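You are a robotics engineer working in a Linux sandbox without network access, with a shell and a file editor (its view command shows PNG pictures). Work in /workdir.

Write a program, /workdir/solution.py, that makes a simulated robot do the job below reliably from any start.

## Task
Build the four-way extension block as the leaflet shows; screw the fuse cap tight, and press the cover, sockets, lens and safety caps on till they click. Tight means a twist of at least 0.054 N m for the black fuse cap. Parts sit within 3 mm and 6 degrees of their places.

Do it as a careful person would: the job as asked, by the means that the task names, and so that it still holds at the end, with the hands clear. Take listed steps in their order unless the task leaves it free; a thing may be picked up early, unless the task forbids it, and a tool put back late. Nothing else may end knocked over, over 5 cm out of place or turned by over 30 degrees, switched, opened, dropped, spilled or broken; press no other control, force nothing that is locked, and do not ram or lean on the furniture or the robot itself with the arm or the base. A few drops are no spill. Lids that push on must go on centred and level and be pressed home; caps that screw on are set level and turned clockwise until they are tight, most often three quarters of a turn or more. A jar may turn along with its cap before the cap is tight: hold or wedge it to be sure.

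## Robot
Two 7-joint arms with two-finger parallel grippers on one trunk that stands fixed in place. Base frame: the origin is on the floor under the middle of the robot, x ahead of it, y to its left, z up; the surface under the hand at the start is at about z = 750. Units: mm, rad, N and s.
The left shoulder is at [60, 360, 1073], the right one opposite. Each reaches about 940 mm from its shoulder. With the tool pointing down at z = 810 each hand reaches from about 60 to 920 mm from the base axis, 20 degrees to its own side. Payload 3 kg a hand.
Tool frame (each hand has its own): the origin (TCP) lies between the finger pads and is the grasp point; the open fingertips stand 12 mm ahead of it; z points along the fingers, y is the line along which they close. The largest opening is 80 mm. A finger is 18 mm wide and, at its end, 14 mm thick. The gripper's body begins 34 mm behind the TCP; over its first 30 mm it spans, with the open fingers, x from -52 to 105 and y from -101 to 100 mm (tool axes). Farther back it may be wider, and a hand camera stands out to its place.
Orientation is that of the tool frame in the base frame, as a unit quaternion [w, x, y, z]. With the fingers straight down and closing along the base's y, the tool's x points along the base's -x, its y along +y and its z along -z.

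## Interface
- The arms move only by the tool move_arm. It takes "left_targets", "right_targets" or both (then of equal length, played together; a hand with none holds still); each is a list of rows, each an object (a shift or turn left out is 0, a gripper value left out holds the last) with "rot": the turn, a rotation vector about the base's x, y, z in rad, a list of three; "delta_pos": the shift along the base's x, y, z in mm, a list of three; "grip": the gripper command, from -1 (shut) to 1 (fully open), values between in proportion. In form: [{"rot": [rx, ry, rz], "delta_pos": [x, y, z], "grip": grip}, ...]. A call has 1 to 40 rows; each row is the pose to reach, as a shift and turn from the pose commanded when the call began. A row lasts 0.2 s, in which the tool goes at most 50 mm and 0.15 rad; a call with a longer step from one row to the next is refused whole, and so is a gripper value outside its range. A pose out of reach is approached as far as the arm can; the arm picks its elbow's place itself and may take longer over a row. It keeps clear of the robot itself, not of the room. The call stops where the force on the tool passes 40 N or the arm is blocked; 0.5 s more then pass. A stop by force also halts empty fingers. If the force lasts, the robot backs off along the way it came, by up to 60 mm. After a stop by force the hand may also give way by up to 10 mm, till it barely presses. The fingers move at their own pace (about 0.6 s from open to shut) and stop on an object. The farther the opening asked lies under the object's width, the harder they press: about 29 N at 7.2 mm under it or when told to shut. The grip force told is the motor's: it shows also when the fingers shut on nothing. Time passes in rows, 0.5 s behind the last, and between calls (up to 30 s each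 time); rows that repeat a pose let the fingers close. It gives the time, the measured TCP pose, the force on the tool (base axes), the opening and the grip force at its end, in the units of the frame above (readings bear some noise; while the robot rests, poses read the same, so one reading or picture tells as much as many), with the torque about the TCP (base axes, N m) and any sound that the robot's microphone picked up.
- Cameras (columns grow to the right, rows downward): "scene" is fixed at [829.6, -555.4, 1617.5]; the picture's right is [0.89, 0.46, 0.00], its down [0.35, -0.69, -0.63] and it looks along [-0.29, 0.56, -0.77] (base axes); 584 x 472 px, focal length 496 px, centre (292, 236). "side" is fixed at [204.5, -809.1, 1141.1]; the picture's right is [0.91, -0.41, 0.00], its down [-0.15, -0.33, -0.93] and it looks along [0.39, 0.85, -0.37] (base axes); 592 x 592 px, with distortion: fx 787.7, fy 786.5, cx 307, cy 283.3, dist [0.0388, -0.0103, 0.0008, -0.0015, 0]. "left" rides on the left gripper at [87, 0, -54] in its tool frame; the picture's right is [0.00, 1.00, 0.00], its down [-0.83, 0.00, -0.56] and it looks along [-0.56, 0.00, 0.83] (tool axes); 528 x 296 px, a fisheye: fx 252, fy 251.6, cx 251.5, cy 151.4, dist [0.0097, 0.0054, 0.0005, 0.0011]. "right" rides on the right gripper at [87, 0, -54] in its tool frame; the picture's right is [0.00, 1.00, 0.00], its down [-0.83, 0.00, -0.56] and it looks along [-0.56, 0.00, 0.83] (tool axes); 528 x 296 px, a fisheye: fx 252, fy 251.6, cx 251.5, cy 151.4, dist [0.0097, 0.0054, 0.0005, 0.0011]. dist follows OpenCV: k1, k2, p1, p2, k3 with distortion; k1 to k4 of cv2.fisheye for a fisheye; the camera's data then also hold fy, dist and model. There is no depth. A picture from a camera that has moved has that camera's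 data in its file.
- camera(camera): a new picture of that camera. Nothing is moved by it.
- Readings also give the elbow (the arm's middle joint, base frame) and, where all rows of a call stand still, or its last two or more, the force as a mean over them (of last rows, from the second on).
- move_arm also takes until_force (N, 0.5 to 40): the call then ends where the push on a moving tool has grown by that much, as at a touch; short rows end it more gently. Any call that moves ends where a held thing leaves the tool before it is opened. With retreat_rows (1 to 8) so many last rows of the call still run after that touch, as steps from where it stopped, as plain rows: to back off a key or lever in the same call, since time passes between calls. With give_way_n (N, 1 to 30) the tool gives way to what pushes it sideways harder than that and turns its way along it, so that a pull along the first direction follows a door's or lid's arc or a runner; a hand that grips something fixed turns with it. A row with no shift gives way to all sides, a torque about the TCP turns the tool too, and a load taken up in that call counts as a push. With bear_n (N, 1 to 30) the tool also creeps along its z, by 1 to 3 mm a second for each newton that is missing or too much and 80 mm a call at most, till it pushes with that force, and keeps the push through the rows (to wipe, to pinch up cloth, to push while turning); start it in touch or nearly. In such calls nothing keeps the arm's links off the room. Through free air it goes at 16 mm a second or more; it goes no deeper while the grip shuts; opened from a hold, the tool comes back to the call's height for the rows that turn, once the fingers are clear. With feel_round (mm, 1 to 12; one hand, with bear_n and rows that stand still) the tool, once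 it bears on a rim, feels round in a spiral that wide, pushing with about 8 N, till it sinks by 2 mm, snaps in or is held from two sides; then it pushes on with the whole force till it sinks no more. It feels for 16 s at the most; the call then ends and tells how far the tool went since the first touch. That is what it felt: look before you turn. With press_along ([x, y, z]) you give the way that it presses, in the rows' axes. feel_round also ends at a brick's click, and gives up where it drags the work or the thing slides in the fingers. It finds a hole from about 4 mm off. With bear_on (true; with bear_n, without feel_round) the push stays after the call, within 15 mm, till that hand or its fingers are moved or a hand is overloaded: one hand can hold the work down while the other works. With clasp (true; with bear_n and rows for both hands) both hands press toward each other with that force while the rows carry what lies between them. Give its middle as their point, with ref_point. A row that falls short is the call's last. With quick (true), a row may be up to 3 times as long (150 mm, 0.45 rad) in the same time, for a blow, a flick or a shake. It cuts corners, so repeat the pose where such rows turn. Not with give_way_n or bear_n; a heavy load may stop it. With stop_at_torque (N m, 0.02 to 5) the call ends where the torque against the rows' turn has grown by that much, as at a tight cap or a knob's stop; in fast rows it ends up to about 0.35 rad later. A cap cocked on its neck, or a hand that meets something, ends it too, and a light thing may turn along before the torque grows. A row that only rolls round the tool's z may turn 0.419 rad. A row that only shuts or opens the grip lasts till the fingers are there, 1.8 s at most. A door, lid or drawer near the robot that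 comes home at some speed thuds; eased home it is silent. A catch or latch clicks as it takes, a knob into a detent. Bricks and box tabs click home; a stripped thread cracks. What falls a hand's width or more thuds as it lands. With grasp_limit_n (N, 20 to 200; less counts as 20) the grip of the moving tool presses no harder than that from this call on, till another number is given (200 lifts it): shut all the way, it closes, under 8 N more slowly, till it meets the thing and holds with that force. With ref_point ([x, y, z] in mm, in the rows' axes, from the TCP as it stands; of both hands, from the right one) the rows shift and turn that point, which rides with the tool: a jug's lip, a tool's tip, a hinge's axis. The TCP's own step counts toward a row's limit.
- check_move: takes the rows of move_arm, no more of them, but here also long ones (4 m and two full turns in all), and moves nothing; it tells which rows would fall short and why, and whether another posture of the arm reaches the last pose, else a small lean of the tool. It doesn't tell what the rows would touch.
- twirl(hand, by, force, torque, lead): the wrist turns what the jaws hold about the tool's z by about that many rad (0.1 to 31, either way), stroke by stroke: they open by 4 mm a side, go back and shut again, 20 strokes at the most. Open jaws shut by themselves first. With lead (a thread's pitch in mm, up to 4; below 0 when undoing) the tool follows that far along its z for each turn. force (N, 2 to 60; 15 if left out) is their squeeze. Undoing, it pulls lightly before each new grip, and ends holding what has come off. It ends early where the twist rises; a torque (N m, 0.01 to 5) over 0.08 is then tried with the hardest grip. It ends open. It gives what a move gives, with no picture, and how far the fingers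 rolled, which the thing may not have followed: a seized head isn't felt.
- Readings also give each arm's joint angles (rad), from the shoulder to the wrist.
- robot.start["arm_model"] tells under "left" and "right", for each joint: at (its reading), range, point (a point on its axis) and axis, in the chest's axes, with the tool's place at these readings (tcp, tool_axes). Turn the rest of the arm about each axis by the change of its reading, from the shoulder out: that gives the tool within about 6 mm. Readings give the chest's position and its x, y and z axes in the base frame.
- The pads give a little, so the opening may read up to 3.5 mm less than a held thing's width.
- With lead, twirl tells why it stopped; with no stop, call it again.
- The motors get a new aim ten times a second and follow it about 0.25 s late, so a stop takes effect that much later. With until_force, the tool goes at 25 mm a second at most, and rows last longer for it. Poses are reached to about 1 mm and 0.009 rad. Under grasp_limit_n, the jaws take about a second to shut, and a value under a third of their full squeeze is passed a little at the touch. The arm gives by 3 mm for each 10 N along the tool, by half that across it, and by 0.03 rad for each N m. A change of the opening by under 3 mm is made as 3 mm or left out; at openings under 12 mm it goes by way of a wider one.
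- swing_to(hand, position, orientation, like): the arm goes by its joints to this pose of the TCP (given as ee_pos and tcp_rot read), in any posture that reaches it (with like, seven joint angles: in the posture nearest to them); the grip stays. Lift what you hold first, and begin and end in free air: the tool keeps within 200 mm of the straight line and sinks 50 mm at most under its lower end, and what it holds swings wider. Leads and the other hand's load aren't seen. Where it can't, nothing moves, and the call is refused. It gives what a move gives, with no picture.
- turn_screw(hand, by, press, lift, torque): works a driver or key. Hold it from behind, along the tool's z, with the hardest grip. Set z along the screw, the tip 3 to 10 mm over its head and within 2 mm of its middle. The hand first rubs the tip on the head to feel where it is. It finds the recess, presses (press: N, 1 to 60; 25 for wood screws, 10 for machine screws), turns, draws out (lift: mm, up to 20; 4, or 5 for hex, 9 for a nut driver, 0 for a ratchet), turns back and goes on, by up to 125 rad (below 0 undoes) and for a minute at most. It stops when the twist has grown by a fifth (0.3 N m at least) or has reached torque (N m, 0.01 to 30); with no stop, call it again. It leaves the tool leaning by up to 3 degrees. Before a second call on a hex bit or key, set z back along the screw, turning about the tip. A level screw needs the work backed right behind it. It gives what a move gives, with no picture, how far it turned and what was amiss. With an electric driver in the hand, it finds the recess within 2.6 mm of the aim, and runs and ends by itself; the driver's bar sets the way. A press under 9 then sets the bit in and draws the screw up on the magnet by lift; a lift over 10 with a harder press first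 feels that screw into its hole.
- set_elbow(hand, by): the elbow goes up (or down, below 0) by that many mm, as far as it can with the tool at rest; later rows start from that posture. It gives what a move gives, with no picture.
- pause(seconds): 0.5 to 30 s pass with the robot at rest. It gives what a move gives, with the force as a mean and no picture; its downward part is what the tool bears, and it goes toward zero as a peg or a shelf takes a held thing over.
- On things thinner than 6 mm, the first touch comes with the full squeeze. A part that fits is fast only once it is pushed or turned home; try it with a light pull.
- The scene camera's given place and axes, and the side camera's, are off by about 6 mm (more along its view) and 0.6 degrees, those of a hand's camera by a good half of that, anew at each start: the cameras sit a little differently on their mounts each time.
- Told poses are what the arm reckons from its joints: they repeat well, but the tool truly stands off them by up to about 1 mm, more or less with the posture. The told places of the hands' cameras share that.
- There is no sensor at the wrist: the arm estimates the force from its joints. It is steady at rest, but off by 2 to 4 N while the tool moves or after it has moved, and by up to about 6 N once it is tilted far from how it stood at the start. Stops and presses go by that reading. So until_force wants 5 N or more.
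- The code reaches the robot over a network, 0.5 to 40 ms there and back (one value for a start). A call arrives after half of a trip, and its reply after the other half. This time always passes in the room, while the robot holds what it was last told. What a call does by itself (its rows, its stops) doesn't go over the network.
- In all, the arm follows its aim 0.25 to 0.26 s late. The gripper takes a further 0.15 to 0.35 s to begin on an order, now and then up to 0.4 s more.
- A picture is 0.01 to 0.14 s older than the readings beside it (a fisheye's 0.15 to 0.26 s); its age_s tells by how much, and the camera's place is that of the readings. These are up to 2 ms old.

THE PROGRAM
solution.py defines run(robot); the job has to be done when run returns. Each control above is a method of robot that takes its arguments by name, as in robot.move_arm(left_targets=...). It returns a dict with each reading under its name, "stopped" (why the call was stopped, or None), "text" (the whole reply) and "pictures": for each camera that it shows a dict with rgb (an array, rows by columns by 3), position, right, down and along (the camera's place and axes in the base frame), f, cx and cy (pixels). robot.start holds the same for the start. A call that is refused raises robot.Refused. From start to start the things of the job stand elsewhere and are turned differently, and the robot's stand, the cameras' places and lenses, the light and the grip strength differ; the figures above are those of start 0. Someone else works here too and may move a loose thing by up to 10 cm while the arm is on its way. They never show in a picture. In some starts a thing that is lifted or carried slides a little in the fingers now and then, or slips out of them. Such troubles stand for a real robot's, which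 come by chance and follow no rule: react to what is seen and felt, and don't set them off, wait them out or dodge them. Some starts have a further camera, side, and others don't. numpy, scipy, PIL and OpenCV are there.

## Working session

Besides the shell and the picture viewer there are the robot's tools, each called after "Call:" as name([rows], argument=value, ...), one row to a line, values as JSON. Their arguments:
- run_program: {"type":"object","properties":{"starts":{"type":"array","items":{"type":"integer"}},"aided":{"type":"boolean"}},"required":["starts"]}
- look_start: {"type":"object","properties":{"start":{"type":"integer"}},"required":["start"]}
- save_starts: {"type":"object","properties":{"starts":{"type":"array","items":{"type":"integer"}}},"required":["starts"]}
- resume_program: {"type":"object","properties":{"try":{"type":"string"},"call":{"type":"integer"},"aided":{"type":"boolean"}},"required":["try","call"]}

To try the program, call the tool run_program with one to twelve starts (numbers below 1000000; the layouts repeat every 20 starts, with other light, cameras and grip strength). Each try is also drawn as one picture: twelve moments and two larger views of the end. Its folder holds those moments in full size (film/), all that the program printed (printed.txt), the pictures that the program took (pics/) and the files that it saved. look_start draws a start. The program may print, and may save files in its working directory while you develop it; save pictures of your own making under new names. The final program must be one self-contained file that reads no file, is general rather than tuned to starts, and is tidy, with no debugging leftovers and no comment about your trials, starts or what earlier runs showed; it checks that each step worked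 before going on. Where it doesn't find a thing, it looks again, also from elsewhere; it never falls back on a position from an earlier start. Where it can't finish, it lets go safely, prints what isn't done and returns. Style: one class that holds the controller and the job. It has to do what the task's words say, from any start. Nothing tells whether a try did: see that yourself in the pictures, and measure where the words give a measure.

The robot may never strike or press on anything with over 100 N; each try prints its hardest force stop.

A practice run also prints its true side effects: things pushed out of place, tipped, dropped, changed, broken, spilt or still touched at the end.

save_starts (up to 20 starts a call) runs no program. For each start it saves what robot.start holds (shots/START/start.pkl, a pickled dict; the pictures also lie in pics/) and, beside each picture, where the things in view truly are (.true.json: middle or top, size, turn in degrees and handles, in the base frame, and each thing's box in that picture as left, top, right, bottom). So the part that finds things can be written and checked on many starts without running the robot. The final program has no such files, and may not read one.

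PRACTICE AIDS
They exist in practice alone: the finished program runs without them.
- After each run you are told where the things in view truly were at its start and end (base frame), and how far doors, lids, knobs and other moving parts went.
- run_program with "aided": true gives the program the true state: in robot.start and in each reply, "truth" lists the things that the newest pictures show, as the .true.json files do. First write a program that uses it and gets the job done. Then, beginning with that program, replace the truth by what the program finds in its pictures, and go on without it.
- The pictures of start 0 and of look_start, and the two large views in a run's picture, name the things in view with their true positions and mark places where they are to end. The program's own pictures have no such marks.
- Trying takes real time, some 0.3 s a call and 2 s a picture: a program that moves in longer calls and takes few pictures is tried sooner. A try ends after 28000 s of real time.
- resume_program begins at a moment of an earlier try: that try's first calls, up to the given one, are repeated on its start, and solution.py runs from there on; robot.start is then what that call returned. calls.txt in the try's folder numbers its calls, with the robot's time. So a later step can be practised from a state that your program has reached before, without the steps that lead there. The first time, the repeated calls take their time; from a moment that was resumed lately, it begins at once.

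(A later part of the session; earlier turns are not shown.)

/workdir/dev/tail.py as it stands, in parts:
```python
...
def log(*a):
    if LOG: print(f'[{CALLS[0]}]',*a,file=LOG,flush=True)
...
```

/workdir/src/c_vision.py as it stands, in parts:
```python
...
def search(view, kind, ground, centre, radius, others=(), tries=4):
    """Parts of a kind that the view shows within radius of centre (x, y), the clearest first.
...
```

View /workdir/tmp/m.png

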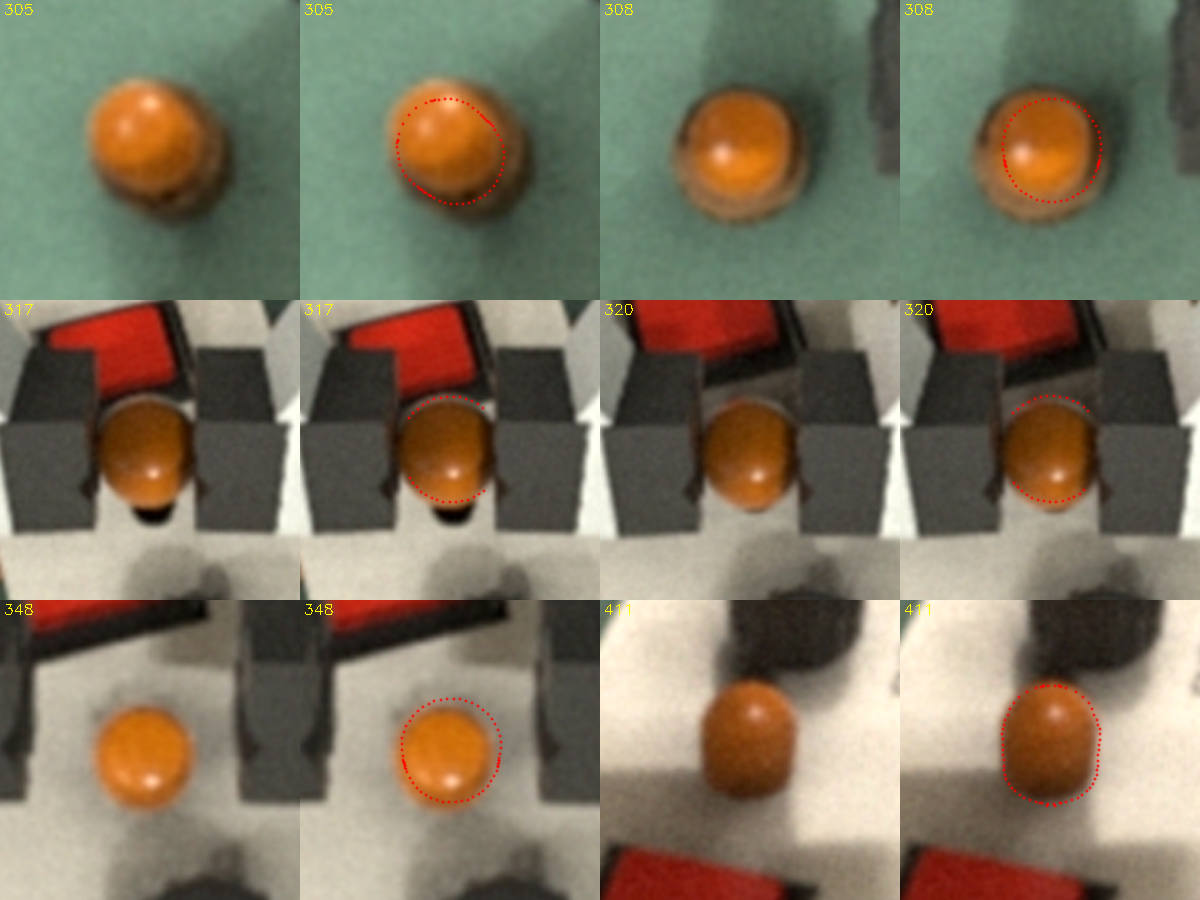

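Call:
run_program(starts=[61,62,64,65,66,67,68,70,71,73,75,76], aided=true)

```text
start 61: the program ran to its end; ended at 950 s after 608 calls; force stops 0; side effects: none; picture: runs/013_start61/film.png
truly, at the start (base frame, mm): black mains inlet middle [677.0, 530.0, 773.0], turned 80.0 degrees; brown contact rail middle [575.0, 405.0, 778.0], turned -90.0 degrees; green contact rail middle [625.0, 405.0, 778.0], turned -90.0 degrees; blue contact rail middle [675.0, 405.0, 778.0], turned -90.0 degrees; red push switch middle [751.0, 533.0, 779.0], turned 152.0 degrees; cartridge fuse middle [745.0, 320.0, 778.0], turned -90.0 degrees; white extension block cover middle [740.0, 100.0, 769.0], turned -90.0 degrees; black fuse cap middle [750.0, -120.0, 770.0], turned -90.0 degrees; orange pilot lens middle [750.0, -175.0, 777.0], turned -90.0 degrees; grey socket insert middle [476.0, -202.0, 757.0], turned 4.0 degrees; grey socket insert middle [493.0, -279.0, 759.0], turned 127.0 degrees; grey socket insert middle [667.0, -130.0, 769.0], turned -90.0 degrees; grey socket insert middle [667.0, -205.0, 769.0], turned -90.0 degrees; yellow safety cap middle [585.0, -280.0, 776.0], turned -90.0 degrees; yellow safety cap middle [667.0, -280.0, 776.0], turned -90.0 degrees; white extension block base middle [630.0, 100.0, 778.0], turned -90.0 degrees
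truly, at the end (base frame, mm): black mains inlet middle [630.0, 252.0, 780.0], turned -90.0 degrees; brown contact rail middle [617.0, 46.0, 781.0], turned -90.0 degrees; green contact rail middle [631.0, 46.0, 779.0], turned -89.0 degrees; blue contact rail middle [646.0, 47.0, 777.0], turned -90.0 degrees; red push switch middle [631.0, 219.0, 786.0], turned 90.0 degrees; cartridge fuse middle [633.0, 163.0, 796.0], turned -103.0 degrees; white extension block cover middle [632.0, 99.0, 789.0], turned -90.0 degrees; black fuse cap middle [634.0, 163.0, 807.0], turned -60.0 degrees; orange pilot lens middle [739.0, 76.0, 769.0], turned -121.0 degrees; grey socket insert middle [476.0, -202.0, 757.0], turned 4.0 degrees; grey socket insert middle [493.0, -279.0, 759.0], turned 126.0 degrees; grey socket insert middle [667.0, -130.0, 769.0], turned -90.0 degrees; grey socket insert middle [667.0, -205.0, 769.0], turned -90.0 degrees; yellow safety cap middle [585.0, -280.0, 776.0], turned -90.0 degrees; yellow safety cap middle [667.0, -280.0, 776.0], turned -90.0 degrees
truly, parts that move: top left built-in cupboard drawer slides from 0 (shut) to 353 (open) mm: 0 at the start, 0 to 0 on the way, 0 at the end
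Stopped: the lens could not be fitted. Not fitted: lens, socket, socket, socket, socket, safety cap, safety cap.

start 62: the program ran to its end; ended at 1052 s after 673 calls; force stops 0; side effects: none; picture: runs/013_start62/film.png
truly, at the start (base frame, mm): black mains inlet middle [695.0, 340.0, 773.0], turned -90.0 degrees; brown contact rail middle [525.0, 305.0, 778.0], turned -90.0 degrees; green contact rail middle [575.0, 305.0, 778.0], turned -90.0 degrees; blue contact rail middle [625.0, 305.0, 778.0], turned -90.0 degrees; red push switch middle [735.0, 427.0, 779.0], turned 12.0 degrees; cartridge fuse middle [695.0, 220.0, 778.0], turned -90.0 degrees; white extension block cover middle [690.0, 0.0, 769.0], turned -90.0 degrees; black fuse cap middle [700.0, -220.0, 770.0], turned -90.0 degrees; orange pilot lens middle [700.0, -275.0, 777.0], turned -90.0 degrees; grey socket insert middle [535.0, -230.0, 769.0], turned -90.0 degrees; grey socket insert middle [437.0, -315.0, 757.0], turned -107.0 degrees; grey socket insert middle [617.0, -230.0, 769.0], turned -90.0 degrees; grey socket insert middle [617.0, -305.0, 769.0], turned -90.0 degrees; yellow safety cap middle [535.0, -380.0, 776.0], turned -90.0 degrees; yellow safety cap middle [617.0, -380.0, 776.0], turned -90.0 degrees; white extension block base middle [580.0, 0.0, 778.0], turned -90.0 degrees
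truly, at the end (base frame, mm): black mains inlet middle [581.0, 153.0, 776.0], turned -90.0 degrees; brown contact rail middle [565.0, -53.0, 775.0], turned -90.0 degrees; green contact rail middle [580.0, -53.0, 775.0], turned -90.0 degrees; blue contact rail middle [595.0, -53.0, 775.0], turned -90.0 degrees; red push switch middle [581.0, 120.0, 782.0], turned -90.0 degrees; cartridge fuse middle [580.0, 63.0, 792.0], turned -105.0 degrees; white extension block cover middle [580.0, -1.0, 786.0], turned -90.0 degrees; black fuse cap middle [580.0, 63.0, 804.0], turned -60.0 degrees; orange pilot lens middle [779.0, -228.0, 769.0], turned -169.0 degrees; grey socket insert middle [535.0, -230.0, 769.0], turned -90.0 degrees; grey socket insert middle [437.0, -315.0, 757.0], turned -107.0 degrees; grey socket insert middle [617.0, -230.0, 769.0], turned -90.0 degrees; grey socket insert middle [617.0, -305.0, 769.0], turned -90.0 degrees; yellow safety cap middle [535.0, -380.0, 776.0], turned -90.0 degrees; yellow safety cap middle [617.0, -380.0, 776.0], turned -90.0 degrees
Stopped: the lens could not be fitted. Not fitted: lens, socket, socket, socket, socket, safety cap, safety cap.

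start 64: the program ran to its end; ended at 869 s after 548 calls; force stops 0; side effects: none; picture: runs/013_start64/film.png
truly, at the start (base frame, mm): black mains inlet middle [754.0, 469.0, 773.0], turned -111.0 degrees; brown contact rail middle [525.0, 355.0, 778.0], turned -90.0 degrees; green contact rail middle [575.0, 355.0, 778.0], turned -90.0 degrees; blue contact rail middle [625.0, 355.0, 778.0], turned -90.0 degrees; red push switch middle [670.0, 490.0, 779.0], turned 92.0 degrees; cartridge fuse middle [695.0, 270.0, 778.0], turned -90.0 degrees; white extension block cover middle [690.0, 50.0, 769.0], turned -90.0 degrees; black fuse cap middle [700.0, -170.0, 770.0], turned -90.0 degrees; orange pilot lens middle [700.0, -225.0, 777.0], turned -90.0 degrees; grey socket insert middle [449.0, -205.0, 762.0], turned -15.0 degrees; grey socket insert middle [436.0, -308.0, 757.0], turned -150.0 degrees; grey socket insert middle [617.0, -180.0, 769.0], turned -90.0 degrees; grey socket insert middle [617.0, -255.0, 769.0], turned -90.0 degrees; yellow safety cap middle [535.0, -330.0, 776.0], turned -90.0 degrees; yellow safety cap middle [617.0, -330.0, 776.0], turned -90.0 degrees; white extension block base middle [580.0, 50.0, 778.0], turned -90.0 degrees
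truly, at the end (base frame, mm): black mains inlet middle [580.0, 203.0, 776.0], turned -89.0 degrees; brown contact rail middle [566.0, -4.0, 775.0], turned -90.0 degrees; green contact rail middle [581.0, -3.0, 775.0], turned -90.0 degrees; blue contact rail middle [596.0, -4.0, 775.0], turned -90.0 degrees; red push switch middle [580.0, 170.0, 782.0], turned -90.0 degrees; cartridge fuse middle [581.0, 114.0, 792.0], turned -105.0 degrees; white extension block cover middle [581.0, 50.0, 786.0], turned -90.0 degrees; black fuse cap middle [581.0, 114.0, 804.0], turned -60.0 degrees; orange pilot lens middle [581.0, 142.0, 796.0], turned -44.0 degrees; grey socket insert middle [581.0, 72.0, 794.0], turned 90.0 degrees; grey socket insert middle [581.0, -78.0, 794.0], turned -90.0 degrees; grey socket insert middle [581.0, -28.0, 794.0], turned -90.0 degrees; grey socket insert middle [581.0, 22.0, 794.0], turned -90.0 degrees; yellow safety cap middle [581.0, -28.0, 803.0], turned -90.0 degrees; yellow safety cap middle [581.0, -78.0, 803.0], turned -90.0 degrees
truly, parts that move: top left built-in cupboard drawer slides from 0 (shut) to 353 (open) mm: 0 at the start, 0 to 0 on the way, 0 at the end
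The extension block is built.

start 65: the program ran to its end; ended at 514 s after 322 calls; force stops 0; side effects: none; picture: runs/013_start65/film.png
truly, at the start (base frame, mm): black mains inlet middle [588.0, 420.0, 773.0], turned 128.0 degrees; brown contact rail middle [525.0, 305.0, 778.0], turned -90.0 degrees; green contact rail middle [458.0, 56.0, 760.0], turned 95.0 degrees; blue contact rail middle [625.0, 305.0, 778.0], turned -90.0 degrees; red push switch middle [695.0, 275.0, 779.0], turned -90.0 degrees; cartridge fuse middle [695.0, 220.0, 778.0], turned -90.0 degrees; white extension block cover middle [690.0, 0.0, 769.0], turned -90.0 degrees; black fuse cap middle [700.0, -220.0, 770.0], turned -90.0 degrees; orange pilot lens middle [700.0, -275.0, 777.0], turned -90.0 degrees; grey socket insert middle [535.0, -230.0, 769.0], turned -90.0 degrees; grey socket insert middle [446.0, -285.0, 759.0], turned -81.0 degrees; grey socket insert middle [617.0, -230.0, 769.0], turned -90.0 degrees; grey socket insert middle [617.0, -305.0, 769.0], turned -90.0 degrees; yellow safety cap middle [443.0, -338.0, 762.0], turned -95.0 degrees; yellow safety cap middle [617.0, -380.0, 776.0], turned -90.0 degrees; white extension block base middle [580.0, 0.0, 778.0], turned -90.0 degrees
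truly, at the end (base frame, mm): black mains inlet middle [580.0, 152.0, 776.0], turned -90.0 degrees; brown contact rail middle [566.0, -53.0, 775.0], turned -90.0 degrees; green contact rail middle [580.0, -53.0, 775.0], turned 90.0 degrees; blue contact rail middle [596.0, -54.0, 775.0], turned -90.0 degrees; red push switch middle [581.0, 119.0, 782.0], turned -90.0 degrees; cartridge fuse middle [695.0, 220.0, 778.0], turned -90.0 degrees; white extension block cover middle [690.0, 0.0, 769.0], turned -90.0 degrees; black fuse cap middle [700.0, -220.0, 770.0], turned -90.0 degrees; orange pilot lens middle [700.0, -275.0, 777.0], turned -90.0 degrees; grey socket insert middle [535.0, -230.0, 769.0], turned -90.0 degrees; grey socket insert middle [446.0, -285.0, 759.0], turned -81.0 degrees; grey socket insert middle [617.0, -230.0, 769.0], turned -90.0 degrees; grey socket insert middle [617.0, -305.0, 769.0], turned -90.0 degrees; yellow safety cap middle [443.0, -338.0, 762.0], turned -95.0 degrees; yellow safety cap middle [617.0, -380.0, 776.0], turned -90.0 degrees
Stopped: the cover could not be fitted. Not fitted: cover, fuse, fuse cap, lens, socket, socket, socket, socket, safety cap, safety cap.

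start 66: the program ran to its end; ended at 895 s after 573 calls; force stops 0; side effects: none; picture: runs/013_start66/film.png
truly, at the start (base frame, mm): black mains inlet middle [736.0, 418.0, 773.0], turned 94.0 degrees; brown contact rail middle [575.0, 305.0, 778.0], turned -90.0 degrees; green contact rail middle [625.0, 305.0, 778.0], turned -90.0 degrees; blue contact rail middle [675.0, 305.0, 778.0], turned -90.0 degrees; red push switch middle [745.0, 275.0, 779.0], turned -90.0 degrees; cartridge fuse middle [745.0, 220.0, 778.0], turned -90.0 degrees; white extension block cover middle [740.0, 0.0, 769.0], turned -90.0 degrees; black fuse cap middle [750.0, -220.0, 770.0], turned -90.0 degrees; orange pilot lens middle [750.0, -275.0, 777.0], turned -90.0 degrees; grey socket insert middle [585.0, -230.0, 769.0], turned -90.0 degrees; grey socket insert middle [496.0, -205.0, 759.0], turned 101.0 degrees; grey socket insert middle [667.0, -230.0, 769.0], turned -90.0 degrees; grey socket insert middle [667.0, -305.0, 769.0], turned -90.0 degrees; yellow safety cap middle [506.0, -441.0, 762.0], turned 94.0 degrees; yellow safety cap middle [667.0, -380.0, 776.0], turned -90.0 degrees; white extension block base middle [630.0, 0.0, 778.0], turned -90.0 degrees
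truly, at the end (base frame, mm): black mains inlet middle [630.0, 154.0, 776.0], turned -90.0 degrees; brown contact rail middle [615.0, -52.0, 775.0], turned -90.0 degrees; green contact rail middle [630.0, -52.0, 775.0], turned -90.0 degrees; blue contact rail middle [645.0, -52.0, 775.0], turned -90.0 degrees; red push switch middle [630.0, 121.0, 782.0], turned -90.0 degrees; cartridge fuse middle [631.0, 64.0, 792.0], turned -105.0 degrees; white extension block cover middle [630.0, 0.0, 786.0], turned -90.0 degrees; black fuse cap middle [630.0, 64.0, 804.0], turned -76.0 degrees; orange pilot lens middle [630.0, 92.0, 796.0], turned -30.0 degrees; grey socket insert middle [630.0, -28.0, 794.0], turned -90.0 degrees; grey socket insert middle [630.0, -128.0, 794.0], turned 90.0 degrees; grey socket insert middle [630.0, -78.0, 794.0], turned -90.0 degrees; grey socket insert middle [630.0, 22.0, 794.0], turned -90.0 degrees; yellow safety cap middle [630.0, -78.0, 803.0], turned 90.0 degrees; yellow safety cap middle [630.0, -128.0, 803.0], turned -90.0 degrees
The extension block is built.

start 67: the program ran to its end; ended at 805 s after 522 calls; force stops 0; side effects: none; picture: runs/013_start67/film.png
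truly, at the start (base frame, mm): black mains inlet middle [810.0, 376.0, 773.0], turned -124.0 degrees; brown contact rail middle [625.0, 255.0, 778.0], turned -90.0 degrees; green contact rail middle [675.0, 255.0, 778.0], turned -90.0 degrees; blue contact rail middle [725.0, 255.0, 778.0], turned -90.0 degrees; red push switch middle [795.0, 225.0, 779.0], turned -90.0 degrees; cartridge fuse middle [795.0, 170.0, 778.0], turned -90.0 degrees; white extension block cover middle [790.0, -50.0, 769.0], turned -90.0 degrees; black fuse cap middle [800.0, -270.0, 770.0], turned -90.0 degrees; orange pilot lens middle [800.0, -325.0, 777.0], turned -90.0 degrees; grey socket insert middle [534.0, -294.0, 757.0], turned -85.0 degrees; grey socket insert middle [635.0, -355.0, 769.0], turned -90.0 degrees; grey socket insert middle [717.0, -280.0, 769.0], turned -90.0 degrees; grey socket insert middle [717.0, -355.0, 769.0], turned -90.0 degrees; yellow safety cap middle [538.0, -218.0, 762.0], turned 114.0 degrees; yellow safety cap middle [717.0, -430.0, 776.0], turned -90.0 degrees; white extension block base middle [680.0, -50.0, 778.0], turned -90.0 degrees
truly, at the end (base frame, mm): black mains inlet middle [680.0, 103.0, 776.0], turned -89.0 degrees; brown contact rail middle [666.0, -103.0, 775.0], turned -90.0 degrees; green contact rail middle [681.0, -103.0, 775.0], turned -90.0 degrees; blue contact rail middle [696.0, -103.0, 775.0], turned -90.0 degrees; red push switch middle [681.0, 70.0, 782.0], turned -90.0 degrees; cartridge fuse middle [681.0, 14.0, 792.0], turned -106.0 degrees; white extension block cover middle [681.0, -50.0, 786.0], turned -90.0 degrees; black fuse cap middle [681.0, 14.0, 804.0], turned -60.0 degrees; orange pilot lens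 middle [681.0, 42.0, 796.0], turned -30.0 degrees; grey socket insert middle [681.0, -178.0, 794.0], turned -90.0 degrees; grey socket insert middle [681.0, -78.0, 794.0], turned -90.0 degrees; grey socket insert middle [681.0, -128.0, 794.0], turned -90.0 degrees; grey socket insert middle [681.0, -28.0, 794.0], turned -90.0 degrees; yellow safety cap middle [681.0, -128.0, 803.0], turned 90.0 degrees; yellow safety cap middle [681.0, -178.0, 803.0], turned -90.0 degrees
truly, parts that move: top left built-in cupboard drawer slides from 0 (shut) to 353 (open) mm: 0 at the start, 0 to 0 on the way, 0 at the end
The extension block is built.

start 68: the program ran to its end; ended at 1101 s after 664 calls; force stops 0; side effects: none; picture: runs/013_start68/film.png
truly, at the start (base frame, mm): black mains inlet middle [836.0, 585.0, 773.0], turned -138.0 degrees; brown contact rail middle [675.0, 455.0, 778.0], turned -90.0 degrees; green contact rail middle [725.0, 455.0, 778.0], turned -90.0 degrees; blue contact rail middle [775.0, 455.0, 778.0], turned -90.0 degrees; red push switch middle [845.0, 425.0, 779.0], turned -90.0 degrees; cartridge fuse middle [845.0, 370.0, 778.0], turned -90.0 degrees; white extension block cover middle [840.0, 150.0, 769.0], turned -90.0 degrees; black fuse cap middle [850.0, -70.0, 770.0], turned -90.0 degrees; orange pilot lens middle [850.0, -125.0, 777.0], turned -90.0 degrees; grey socket insert middle [596.0, -8.0, 759.0], turned -101.0 degrees; grey socket insert middle [685.0, -155.0, 769.0], turned -90.0 degrees; grey socket insert middle [767.0, -80.0, 769.0], turned -90.0 degrees; grey socket insert middle [767.0, -155.0, 769.0], turned -90.0 degrees; yellow safety cap middle [584.0, -230.0, 762.0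], turned -153.0 degrees; yellow safety cap middle [767.0, -230.0, 776.0], turned -90.0 degrees; white extension block base middle [730.0, 150.0, 778.0], turned -90.0 degrees
truly, at the end (base frame, mm): black mains inlet middle [730.0, 302.0, 776.0], turned -90.0 degrees; brown contact rail middle [715.0, 96.0, 775.0], turned -90.0 degrees; green contact rail middle [729.0, 96.0, 775.0], turned -90.0 degrees; blue contact rail middle [745.0, 96.0, 775.0], turned -90.0 degrees; red push switch middle [730.0, 270.0, 782.0], turned 90.0 degrees; cartridge fuse middle [730.0, 213.0, 792.0], turned -105.0 degrees; white extension block cover middle [730.0, 149.0, 786.0], turned -90.0 degrees; black fuse cap middle [730.0, 213.0, 804.0], turned 135.0 degrees; orange pilot lens middle [730.0, 241.0, 798.0], turned 166.0 degrees; grey socket insert middle [595.0, -8.0, 759.0], turned -101.0 degrees; grey socket insert middle [685.0, -155.0, 769.0], turned -90.0 degrees; grey socket insert middle [767.0, -80.0, 769.0], turned -90.0 degrees; grey socket insert middle [767.0, -155.0, 769.0], turned -90.0 degrees; yellow safety cap middle [584.0, -230.0, 762.0], turned -153.0 degrees; yellow safety cap middle [767.0, -230.0, 776.0], turned -90.0 degrees
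truly, parts that move: top left built-in cupboard drawer slides from 0 (shut) to 353 (open) mm: 0 at the start, 0 to 0 on the way, 0 at the end
Stopped: the lens could not be fitted. Not fitted: lens, socket, socket, socket, socket, safety cap, safety cap.

start 70: the program ran to its end; ended at 873 s after 554 calls; force stops 0; side effects: none; picture: runs/013_start70/film.png
truly, at the start (base frame, mm): black mains inlet middle [745.0, 372.0, 773.0], turned 27.0 degrees; brown contact rail middle [525.0, 255.0, 778.0], turned -90.0 degrees; green contact rail middle [575.0, 255.0, 778.0], turned -90.0 degrees; blue contact rail middle [625.0, 255.0, 778.0], turned -90.0 degrees; red push switch middle [664.0, 379.0, 779.0], turned -73.0 degrees; cartridge fuse middle [695.0, 170.0, 778.0], turned -90.0 degrees; white extension block cover middle [690.0, -50.0, 769.0], turned -90.0 degrees; black fuse cap middle [700.0, -270.0, 770.0], turned -90.0 degrees; orange pilot lens middle [700.0, -325.0, 777.0], turned -90.0 degrees; grey socket insert middle [535.0, -280.0, 769.0], turned -90.0 degrees; grey socket insert middle [448.0, -271.0, 763.0], turned -42.0 degrees; grey socket insert middle [617.0, -280.0, 769.0], turned -90.0 degrees; grey socket insert middle [617.0, -355.0, 769.0], turned -90.0 degrees; yellow safety cap middle [439.0, -443.0, 762.0], turned -62.0 degrees; yellow safety cap middle [617.0, -430.0, 776.0], turned -90.0 degrees; white extension block base middle [580.0, -50.0, 778.0], turned -90.0 degrees
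truly, at the end (base frame, mm): black mains inlet middle [581.0, 103.0, 776.0], turned -90.0 degrees; brown contact rail middle [566.0, -103.0, 775.0], turned -90.0 degrees; green contact rail middle [581.0, -103.0, 775.0], turned -90.0 degrees; blue contact rail middle [596.0, -103.0, 775.0], turned -90.0 degrees; red push switch middle [581.0, 71.0, 782.0], turned -90.0 degrees; cartridge fuse middle [581.0, 14.0, 792.0], turned -105.0 degrees; white extension block cover middle [581.0, -50.0, 786.0], turned -90.0 degrees; black fuse cap middle [581.0, 14.0, 804.0], turned -75.0 degrees; orange pilot lens middle [581.0, 42.0, 796.0], turned -33.0 degrees; grey socket insert middle [581.0, -178.0, 794.0], turned -90.0 degrees; grey socket insert middle [581.0, -28.0, 794.0], turned 90.0 degrees; grey socket insert middle [581.0, -128.0, 794.0], turned -90.0 degrees; grey socket insert middle [581.0, -78.0, 794.0], turned -90.0 degrees; yellow safety cap middle [581.0, -128.0, 803.0], turned -90.0 degrees; yellow safety cap middle [581.0, -178.0, 803.0], turned -90.0 degrees
The extension block is built.

start 71: the program ran to its end; ended at 920 s after 564 calls; force stops 0; side effects: none; picture: runs/013_start71/film.png
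truly, at the start (base frame, mm): black mains inlet middle [617.0, 540.0, 773.0], turned -88.0 degrees; brown contact rail middle [525.0, 405.0, 778.0], turned -90.0 degrees; green contact rail middle [575.0, 405.0, 778.0], turned -90.0 degrees; blue contact rail middle [625.0, 405.0, 778.0], turned -90.0 degrees; red push switch middle [714.0, 519.0, 779.0], turned -138.0 degrees; cartridge fuse middle [695.0, 320.0, 778.0], turned -90.0 degrees; white extension block cover middle [690.0, 100.0, 769.0], turned -90.0 degrees; black fuse cap middle [700.0, -120.0, 770.0], turned -90.0 degrees; orange pilot lens middle [700.0, -175.0, 777.0], turned -90.0 degrees; grey socket insert middle [443.0, -43.0, 759.0], turned -131.0 degrees; grey socket insert middle [443.0, -121.0, 759.0], turned 134.0 degrees; grey socket insert middle [617.0, -130.0, 769.0], turned -90.0 degrees; grey socket insert middle [617.0, -205.0, 769.0], turned -90.0 degrees; yellow safety cap middle [454.0, -188.0, 762.0], turned -47.0 degrees; yellow safety cap middle [617.0, -280.0, 776.0], turned -90.0 degrees; white extension block base middle [580.0, 100.0, 778.0], turned -90.0 degrees
truly, at the end (base frame, mm): black mains inlet middle [579.0, 253.0, 776.0], turned -90.0 degrees; brown contact rail middle [565.0, 47.0, 775.0], turned -90.0 degrees; green contact rail middle [580.0, 47.0, 775.0], turned -90.0 degrees; blue contact rail middle [595.0, 47.0, 775.0], turned -90.0 degrees; red push switch middle [580.0, 220.0, 782.0], turned 90.0 degrees; cartridge fuse middle [580.0, 164.0, 792.0], turned -105.0 degrees; white extension block cover middle [580.0, 100.0, 786.0], turned -90.0 degrees; black fuse cap middle [580.0, 164.0, 804.0], turned -60.0 degrees; orange pilot lens middle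 [580.0, 192.0, 796.0], turned -44.0 degrees; grey socket insert middle [580.0, 22.0, 794.0], turned 90.0 degrees; grey socket insert middle [580.0, 122.0, 794.0], turned 90.0 degrees; grey socket insert middle [580.0, 72.0, 794.0], turned -90.0 degrees; grey socket insert middle [580.0, -28.0, 794.0], turned -90.0 degrees; yellow safety cap middle [580.0, 22.0, 803.0], turned -90.0 degrees; yellow safety cap middle [580.0, -28.0, 803.0], turned -90.0 degrees; white extension block base middle [580.0, 100.0, 778.0], turned -90.0 degrees
The extension block is built.

start 73: the program ran to its end; ended at 856 s after 555 calls; force stops 0; side effects: none; picture: runs/013_start73/film.png
truly, at the start (base frame, mm): black mains inlet middle [817.0, 463.0, 773.0], turned 7.0 degrees; brown contact rail middle [625.0, 355.0, 778.0], turned -90.0 degrees; green contact rail middle [675.0, 355.0, 778.0], turned -90.0 degrees; blue contact rail middle [725.0, 355.0, 778.0], turned -90.0 degrees; red push switch middle [774.0, 478.0, 779.0], turned -163.0 degrees; cartridge fuse middle [795.0, 270.0, 778.0], turned -90.0 degrees; white extension block cover middle [790.0, 50.0, 769.0], turned -90.0 degrees; black fuse cap middle [800.0, -170.0, 770.0], turned -90.0 degrees; orange pilot lens middle [800.0, -225.0, 777.0], turned -90.0 degrees; grey socket insert middle [540.0, -164.0, 757.0], turned 15.0 degrees; grey socket insert middle [635.0, -255.0, 769.0], turned -90.0 degrees; grey socket insert middle [717.0, -180.0, 769.0], turned -90.0 degrees; grey socket insert middle [717.0, -255.0, 769.0], turned -90.0 degrees; yellow safety cap middle [538.0, -226.0, 762.0], turned -179.0 degrees; yellow safety cap middle [717.0, -330.0, 776.0], turned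 -90.0 degrees; white extension block base middle [680.0, 50.0, 778.0], turned -90.0 degrees
truly, at the end (base frame, mm): black mains inlet middle [680.0, 204.0, 776.0], turned -90.0 degrees; brown contact rail middle [666.0, -3.0, 775.0], turned -90.0 degrees; green contact rail middle [681.0, -3.0, 775.0], turned -90.0 degrees; blue contact rail middle [696.0, -2.0, 775.0], turned -90.0 degrees; red push switch middle [680.0, 171.0, 782.0], turned 90.0 degrees; cartridge fuse middle [680.0, 115.0, 792.0], turned -105.0 degrees; white extension block cover middle [680.0, 51.0, 786.0], turned -90.0 degrees; black fuse cap middle [680.0, 115.0, 804.0], turned -75.0 degrees; orange pilot lens middle [680.0, 143.0, 796.0], turned -44.0 degrees; grey socket insert middle [681.0, 23.0, 794.0], turned 90.0 degrees; grey socket insert middle [681.0, -77.0, 794.0], turned -90.0 degrees; grey socket insert middle [681.0, -27.0, 794.0], turned -90.0 degrees; grey socket insert middle [680.0, 73.0, 794.0], turned -90.0 degrees; yellow safety cap middle [681.0, -27.0, 803.0], turned 90.0 degrees; yellow safety cap middle [681.0, -77.0, 803.0], turned -89.0 degrees
truly, parts that move: top left built-in cupboard drawer slides from 0 (shut) to 353 (open) mm: 0 at the start, 0 to 0 on the way, 0 at the end
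The extension block is built.

start 75: the program ran to its end; ended at 846 s after 547 calls; force stops 0; side effects: none; picture: runs/013_start75/film.png
truly, at the start (base frame, mm): black mains inlet middle [745.0, 290.0, 773.0], turned -90.0 degrees; brown contact rail middle [575.0, 255.0, 778.0], turned -90.0 degrees; green contact rail middle [625.0, 255.0, 778.0], turned -90.0 degrees; blue contact rail middle [675.0, 255.0, 778.0], turned -90.0 degrees; red push switch middle [784.0, 361.0, 779.0], turned 9.0 degrees; cartridge fuse middle [745.0, 170.0, 778.0], turned -90.0 degrees; white extension block cover middle [740.0, -50.0, 769.0], turned -90.0 degrees; black fuse cap middle [750.0, -270.0, 770.0], turned -90.0 degrees; orange pilot lens middle [750.0, -325.0, 777.0], turned -90.0 degrees; grey socket insert middle [585.0, -280.0, 769.0], turned -90.0 degrees; grey socket insert middle [484.0, -236.0, 757.0], turned -27.0 degrees; grey socket insert middle [667.0, -280.0, 769.0], turned -90.0 degrees; grey socket insert middle [667.0, -355.0, 769.0], turned -90.0 degrees; yellow safety cap middle [479.0, -306.0, 762.0], turned -97.0 degrees; yellow safety cap middle [667.0, -430.0, 776.0], turned -90.0 degrees; white extension block base middle [630.0, -50.0, 778.0], turned -90.0 degrees
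truly, at the end (base frame, mm): black mains inlet middle [630.0, 102.0, 776.0], turned -90.0 degrees; brown contact rail middle [616.0, -104.0, 775.0], turned -90.0 degrees; green contact rail middle [631.0, -103.0, 775.0], turned -90.0 degrees; blue contact rail middle [646.0, -104.0, 775.0], turned -90.0 degrees; red push switch middle [630.0, 70.0, 782.0], turned -90.0 degrees; cartridge fuse middle [631.0, 14.0, 792.0], turned -105.0 degrees; white extension block cover middle [631.0, -50.0, 786.0], turned -90.0 degrees; black fuse cap middle [631.0, 14.0, 804.0], turned -60.0 degrees; orange pilot lens middle [631.0, 42.0, 796.0], turned -33.0 degrees; grey socket insert middle [631.0, -78.0, 794.0], turned -90.0 degrees; grey socket insert middle [631.0, -178.0, 794.0], turned 90.0 degrees; grey socket insert middle [631.0, -128.0, 794.0], turned -90.0 degrees; grey socket insert middle [631.0, -28.0, 794.0], turned -90.0 degrees; yellow safety cap middle [631.0, -128.0, 803.0], turned -90.0 degrees; yellow safety cap middle [631.0, -178.0, 803.0], turned -90.0 degrees
truly, parts that move: top left built-in cupboard drawer slides from 0 (shut) to 353 (open) mm: 0 at the start, 0 to 0 on the way, 0 at the end
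The extension block is built.

start 76: the program ran to its end; ended at 874 s after 564 calls; force stops 0; side effects: none; picture: runs/013_start76/film.png
truly, at the start (base frame, mm): black mains inlet middle [745.0, 490.0, 773.0], turned -90.0 degrees; brown contact rail middle [575.0, 455.0, 778.0], turned -90.0 degrees; green contact rail middle [625.0, 455.0, 778.0], turned -90.0 degrees; blue contact rail middle [675.0, 455.0, 778.0], turned -90.0 degrees; red push switch middle [745.0, 425.0, 779.0], turned -90.0 degrees; cartridge fuse middle [745.0, 370.0, 778.0], turned -90.0 degrees; white extension block cover middle [740.0, 150.0, 769.0], turned -90.0 degrees; black fuse cap middle [750.0, -70.0, 770.0], turned -90.0 degrees; orange pilot lens middle [750.0, -125.0, 777.0], turned -90.0 degrees; grey socket insert middle [494.0, -212.0, 759.0], turned 34.0 degrees; grey socket insert middle [585.0, -155.0, 769.0], turned -90.0 degrees; grey socket insert middle [667.0, -80.0, 769.0], turned -90.0 degrees; grey socket insert middle [667.0, -155.0, 769.0], turned -90.0 degrees; yellow safety cap middle [488.0, -90.0, 762.0], turned -53.0 degrees; yellow safety cap middle [667.0, -230.0, 776.0], turned -90.0 degrees; white extension block base middle [630.0, 150.0, 778.0], turned -90.0 degrees
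truly, at the end (base frame, mm): black mains inlet middle [630.0, 303.0, 776.0], turned -90.0 degrees; brown contact rail middle [616.0, 98.0, 775.0], turned -90.0 degrees; green contact rail middle [630.0, 97.0, 775.0], turned -90.0 degrees; blue contact rail middle [646.0, 97.0, 775.0], turned -90.0 degrees; red push switch middle [630.0, 271.0, 782.0], turned -90.0 degrees; cartridge fuse middle [631.0, 214.0, 792.0], turned -105.0 degrees; white extension block cover middle [630.0, 150.0, 786.0], turned -90.0 degrees; black fuse cap middle [630.0, 214.0, 804.0], turned -75.0 degrees; orange pilot lens middle [630.0, 242.0, 796.0], turned -44.0 degrees; grey socket insert middle [630.0, 172.0, 794.0], turned 90.0 degrees; grey socket insert middle [631.0, 22.0, 794.0], turned -90.0 degrees; grey socket insert middle [630.0, 122.0, 794.0], turned -90.0 degrees; grey socket insert middle [630.0, 72.0, 794.0], turned -90.0 degrees; yellow safety cap middle [630.0, 72.0, 803.0], turned -90.0 degrees; yellow safety cap middle [631.0, 22.0, 803.0], turned -90.0 degrees; white extension block base middle [630.0, 150.0, 778.0], turned -90.0 degrees
The extension block is built.
```

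```bash
cd /workdir; cat > dev/ev.py <<'E'
import sys,glob,re
for d in sorted(glob.glob(f'/workdir/runs/{sys.argv[1]}*/log.txt')):
    L=open(d).read().split('\n');o=[];step='';cnt={};emax=0
    def flush():
        if cnt: o.append(step+':'+','.join(f'{k}{"x"+str(len(v)) if len(v)>1 else ""}@{v[0]}' for k,v in cnt.items()))
    for l in L:
        m=re.match(r'\[(\d+)\]',l)
        if not m: continue
        if '=====' in l: flush();cnt={};step=l.split('===== ')[1].split(' cpu')[0].replace(' ','');continue
        e=re.search(r' l t\d+ .* E(-?\d+)',l)
        if e: emax=max(emax,int(e.group(1)))
        for k,p in (('TAKE','TAKE FAILED'),('PINCH','PINCH FAILED'),('INS','INSERT FAILED'),('MOUNT','MOUNT FAILED'),('relay','RELAY'),('rub','insert/rub'),('prod','prod/lower'),('LOST','left the'),('LOST2','slipped'),('thud','thud'),('LEANT','leant'),('BLOCKED','blocked'),('REACH','out of reach'),('REF','REFUSED'),('TB','Traceback'),('stock','spot cover'),('FORCE','40 N')):
            if p in l and not (k=='stock' and not step): cnt.setdefault(k,[]).append(m.group(1))
        if ' held ' in l and '<<' in l: cnt.setdefault('slid',[]).append(m.group(1)+re.search(r'\([^)]*\)',l).group(0))
        if ' settle ' in l and '<<' in l: cnt.setdefault('lean',[]).append(m.group(1))
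        if ' inspect ' in l and '<<' in l: cnt.setdefault('insp',[]).append(m.group(1))
        t=re.search(r'T-err\(([^)]*)\)',l)
        if t and (' pinch ' in l or ' held ' in l or ' block ' in l) and max(abs(float(x)) for x in t.group(1).split())>2.2: cnt.setdefault('ERR'+l.split()[1],[]).append(m.group(1)+'('+t.group(1)+')')
        if 'capyaw' in l: cnt['yaw']=[l.split('capyaw ')[1]]
    flush();print(d.split('/')[-2][9:],f'E{emax}',' | '.join(o))
E
python3 dev/ev.py 013
```

```text
61 E400 bluerail4:rub@220 | fusecap7:yaw@[-60.0] | lens8:slid@333(-3.9 -0.0 3.1|-0.0 -0.0 0.0),ERRheldx2@333(2.5 4.4 -1.6),rubx20@341,ERRblock@365(1.6 0.4 -2.5),MOUNT@365,TAKEx3@380
62 E376 brownrail2:LOST@154,MOUNT@156 | cover5:TAKEx9@243 | fusecap7:yaw@[-60.0] | lens8:LOST@434,thud@434,MOUNT@436,TAKEx3@446
64 E408 fusecap7:yaw@[-60.0] | socket9:rub@376 | socket10:rubx3@405 | socket12:lean@449,PINCH@456,TAKEx2@456
65 E392 inlet0:rub@113 | cover5:TAKEx10@240
66 E362 cover5:TAKE@233,rubx14@260 | fusecap7:TAKE@322,yaw@[-76.0] | lens8:rubx20@381 | socket9:lean@411 | socket10:rub@454
67 E371 inlet0:rub@111 | cover5:rub@251 | fusecap7:yaw@[-60.0] | socket10:rubx3@405
68 E427 inlet0:slid@115(0.2 -0.2 1.7|-0.0 0.0 0.0) | greenrail3:rubx4@206 | bluerail4:rub@238 | fusecap7:relay@307,slid@345(-1.3 -0.1 1.0|0.0 0.0 0.0),yaw@[135.0] | lens8:relay@369,slidx2@381(-0.7 -0.1 3.1|0.0 -0.0 0.0),TAKEx2@397,ERRpinch@404(-1.6 3.6 2.4),ERRheldx2@414(-0.4 2.4 0.8),rubx20@422,prod@449,MOUNT@451,lean@457
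70 E371 fusecap7:yaw@[-75.0] | lens8:rubx20@346,prod@373 | socket9:rubx2@397 | socket10:rubx3@427 | socket11:rubx2@458 | socket12:lean@473
71 E407 bluerail4:rub@221 | fusecap7:yaw@[-60.0] | lens8:slid@338(-3.9 0.1 2.9|-0.0 0.0 -0.0),ERRheld@338(2.3 3.0 -2.3),rubx7@341 | socket9:rub@377 | socket11:lean@417,relay@417 | socket12:lean@467,relay@467,rub@503
73 E381 inlet0:rubx7@112 | fusecap7:yaw@[-75.0] | lens8:slid@339(-3.5 -0.1 3.3|0.0 -0.0 0.0),ERRheldx2@339(1.0 2.5 -1.6),rubx2@346 | socket9:LOST@366,MOUNT@368,rub@393 | socket12:LOSTx2@466,MOUNT@469
75 E359 inlet0:rubx3@109 | fusecap7:yaw@[-60.0] | lens8:rubx20@349,prod@376 | socket9:rubx2@401 | socket10:rubx2@431
76 E385 switch1:TAKE@118 | fusecap7:relay@292,yaw@[-75.0] | lens8:slid@365(-4.2 -0.0 3.1|0.0 -0.0 -0.0),ERRheld@365(1.8 3.8 -1.6),rubx7@368 | socket9:rubx3@403 | socket11:rubx2@472 | socket12:lean@486
```

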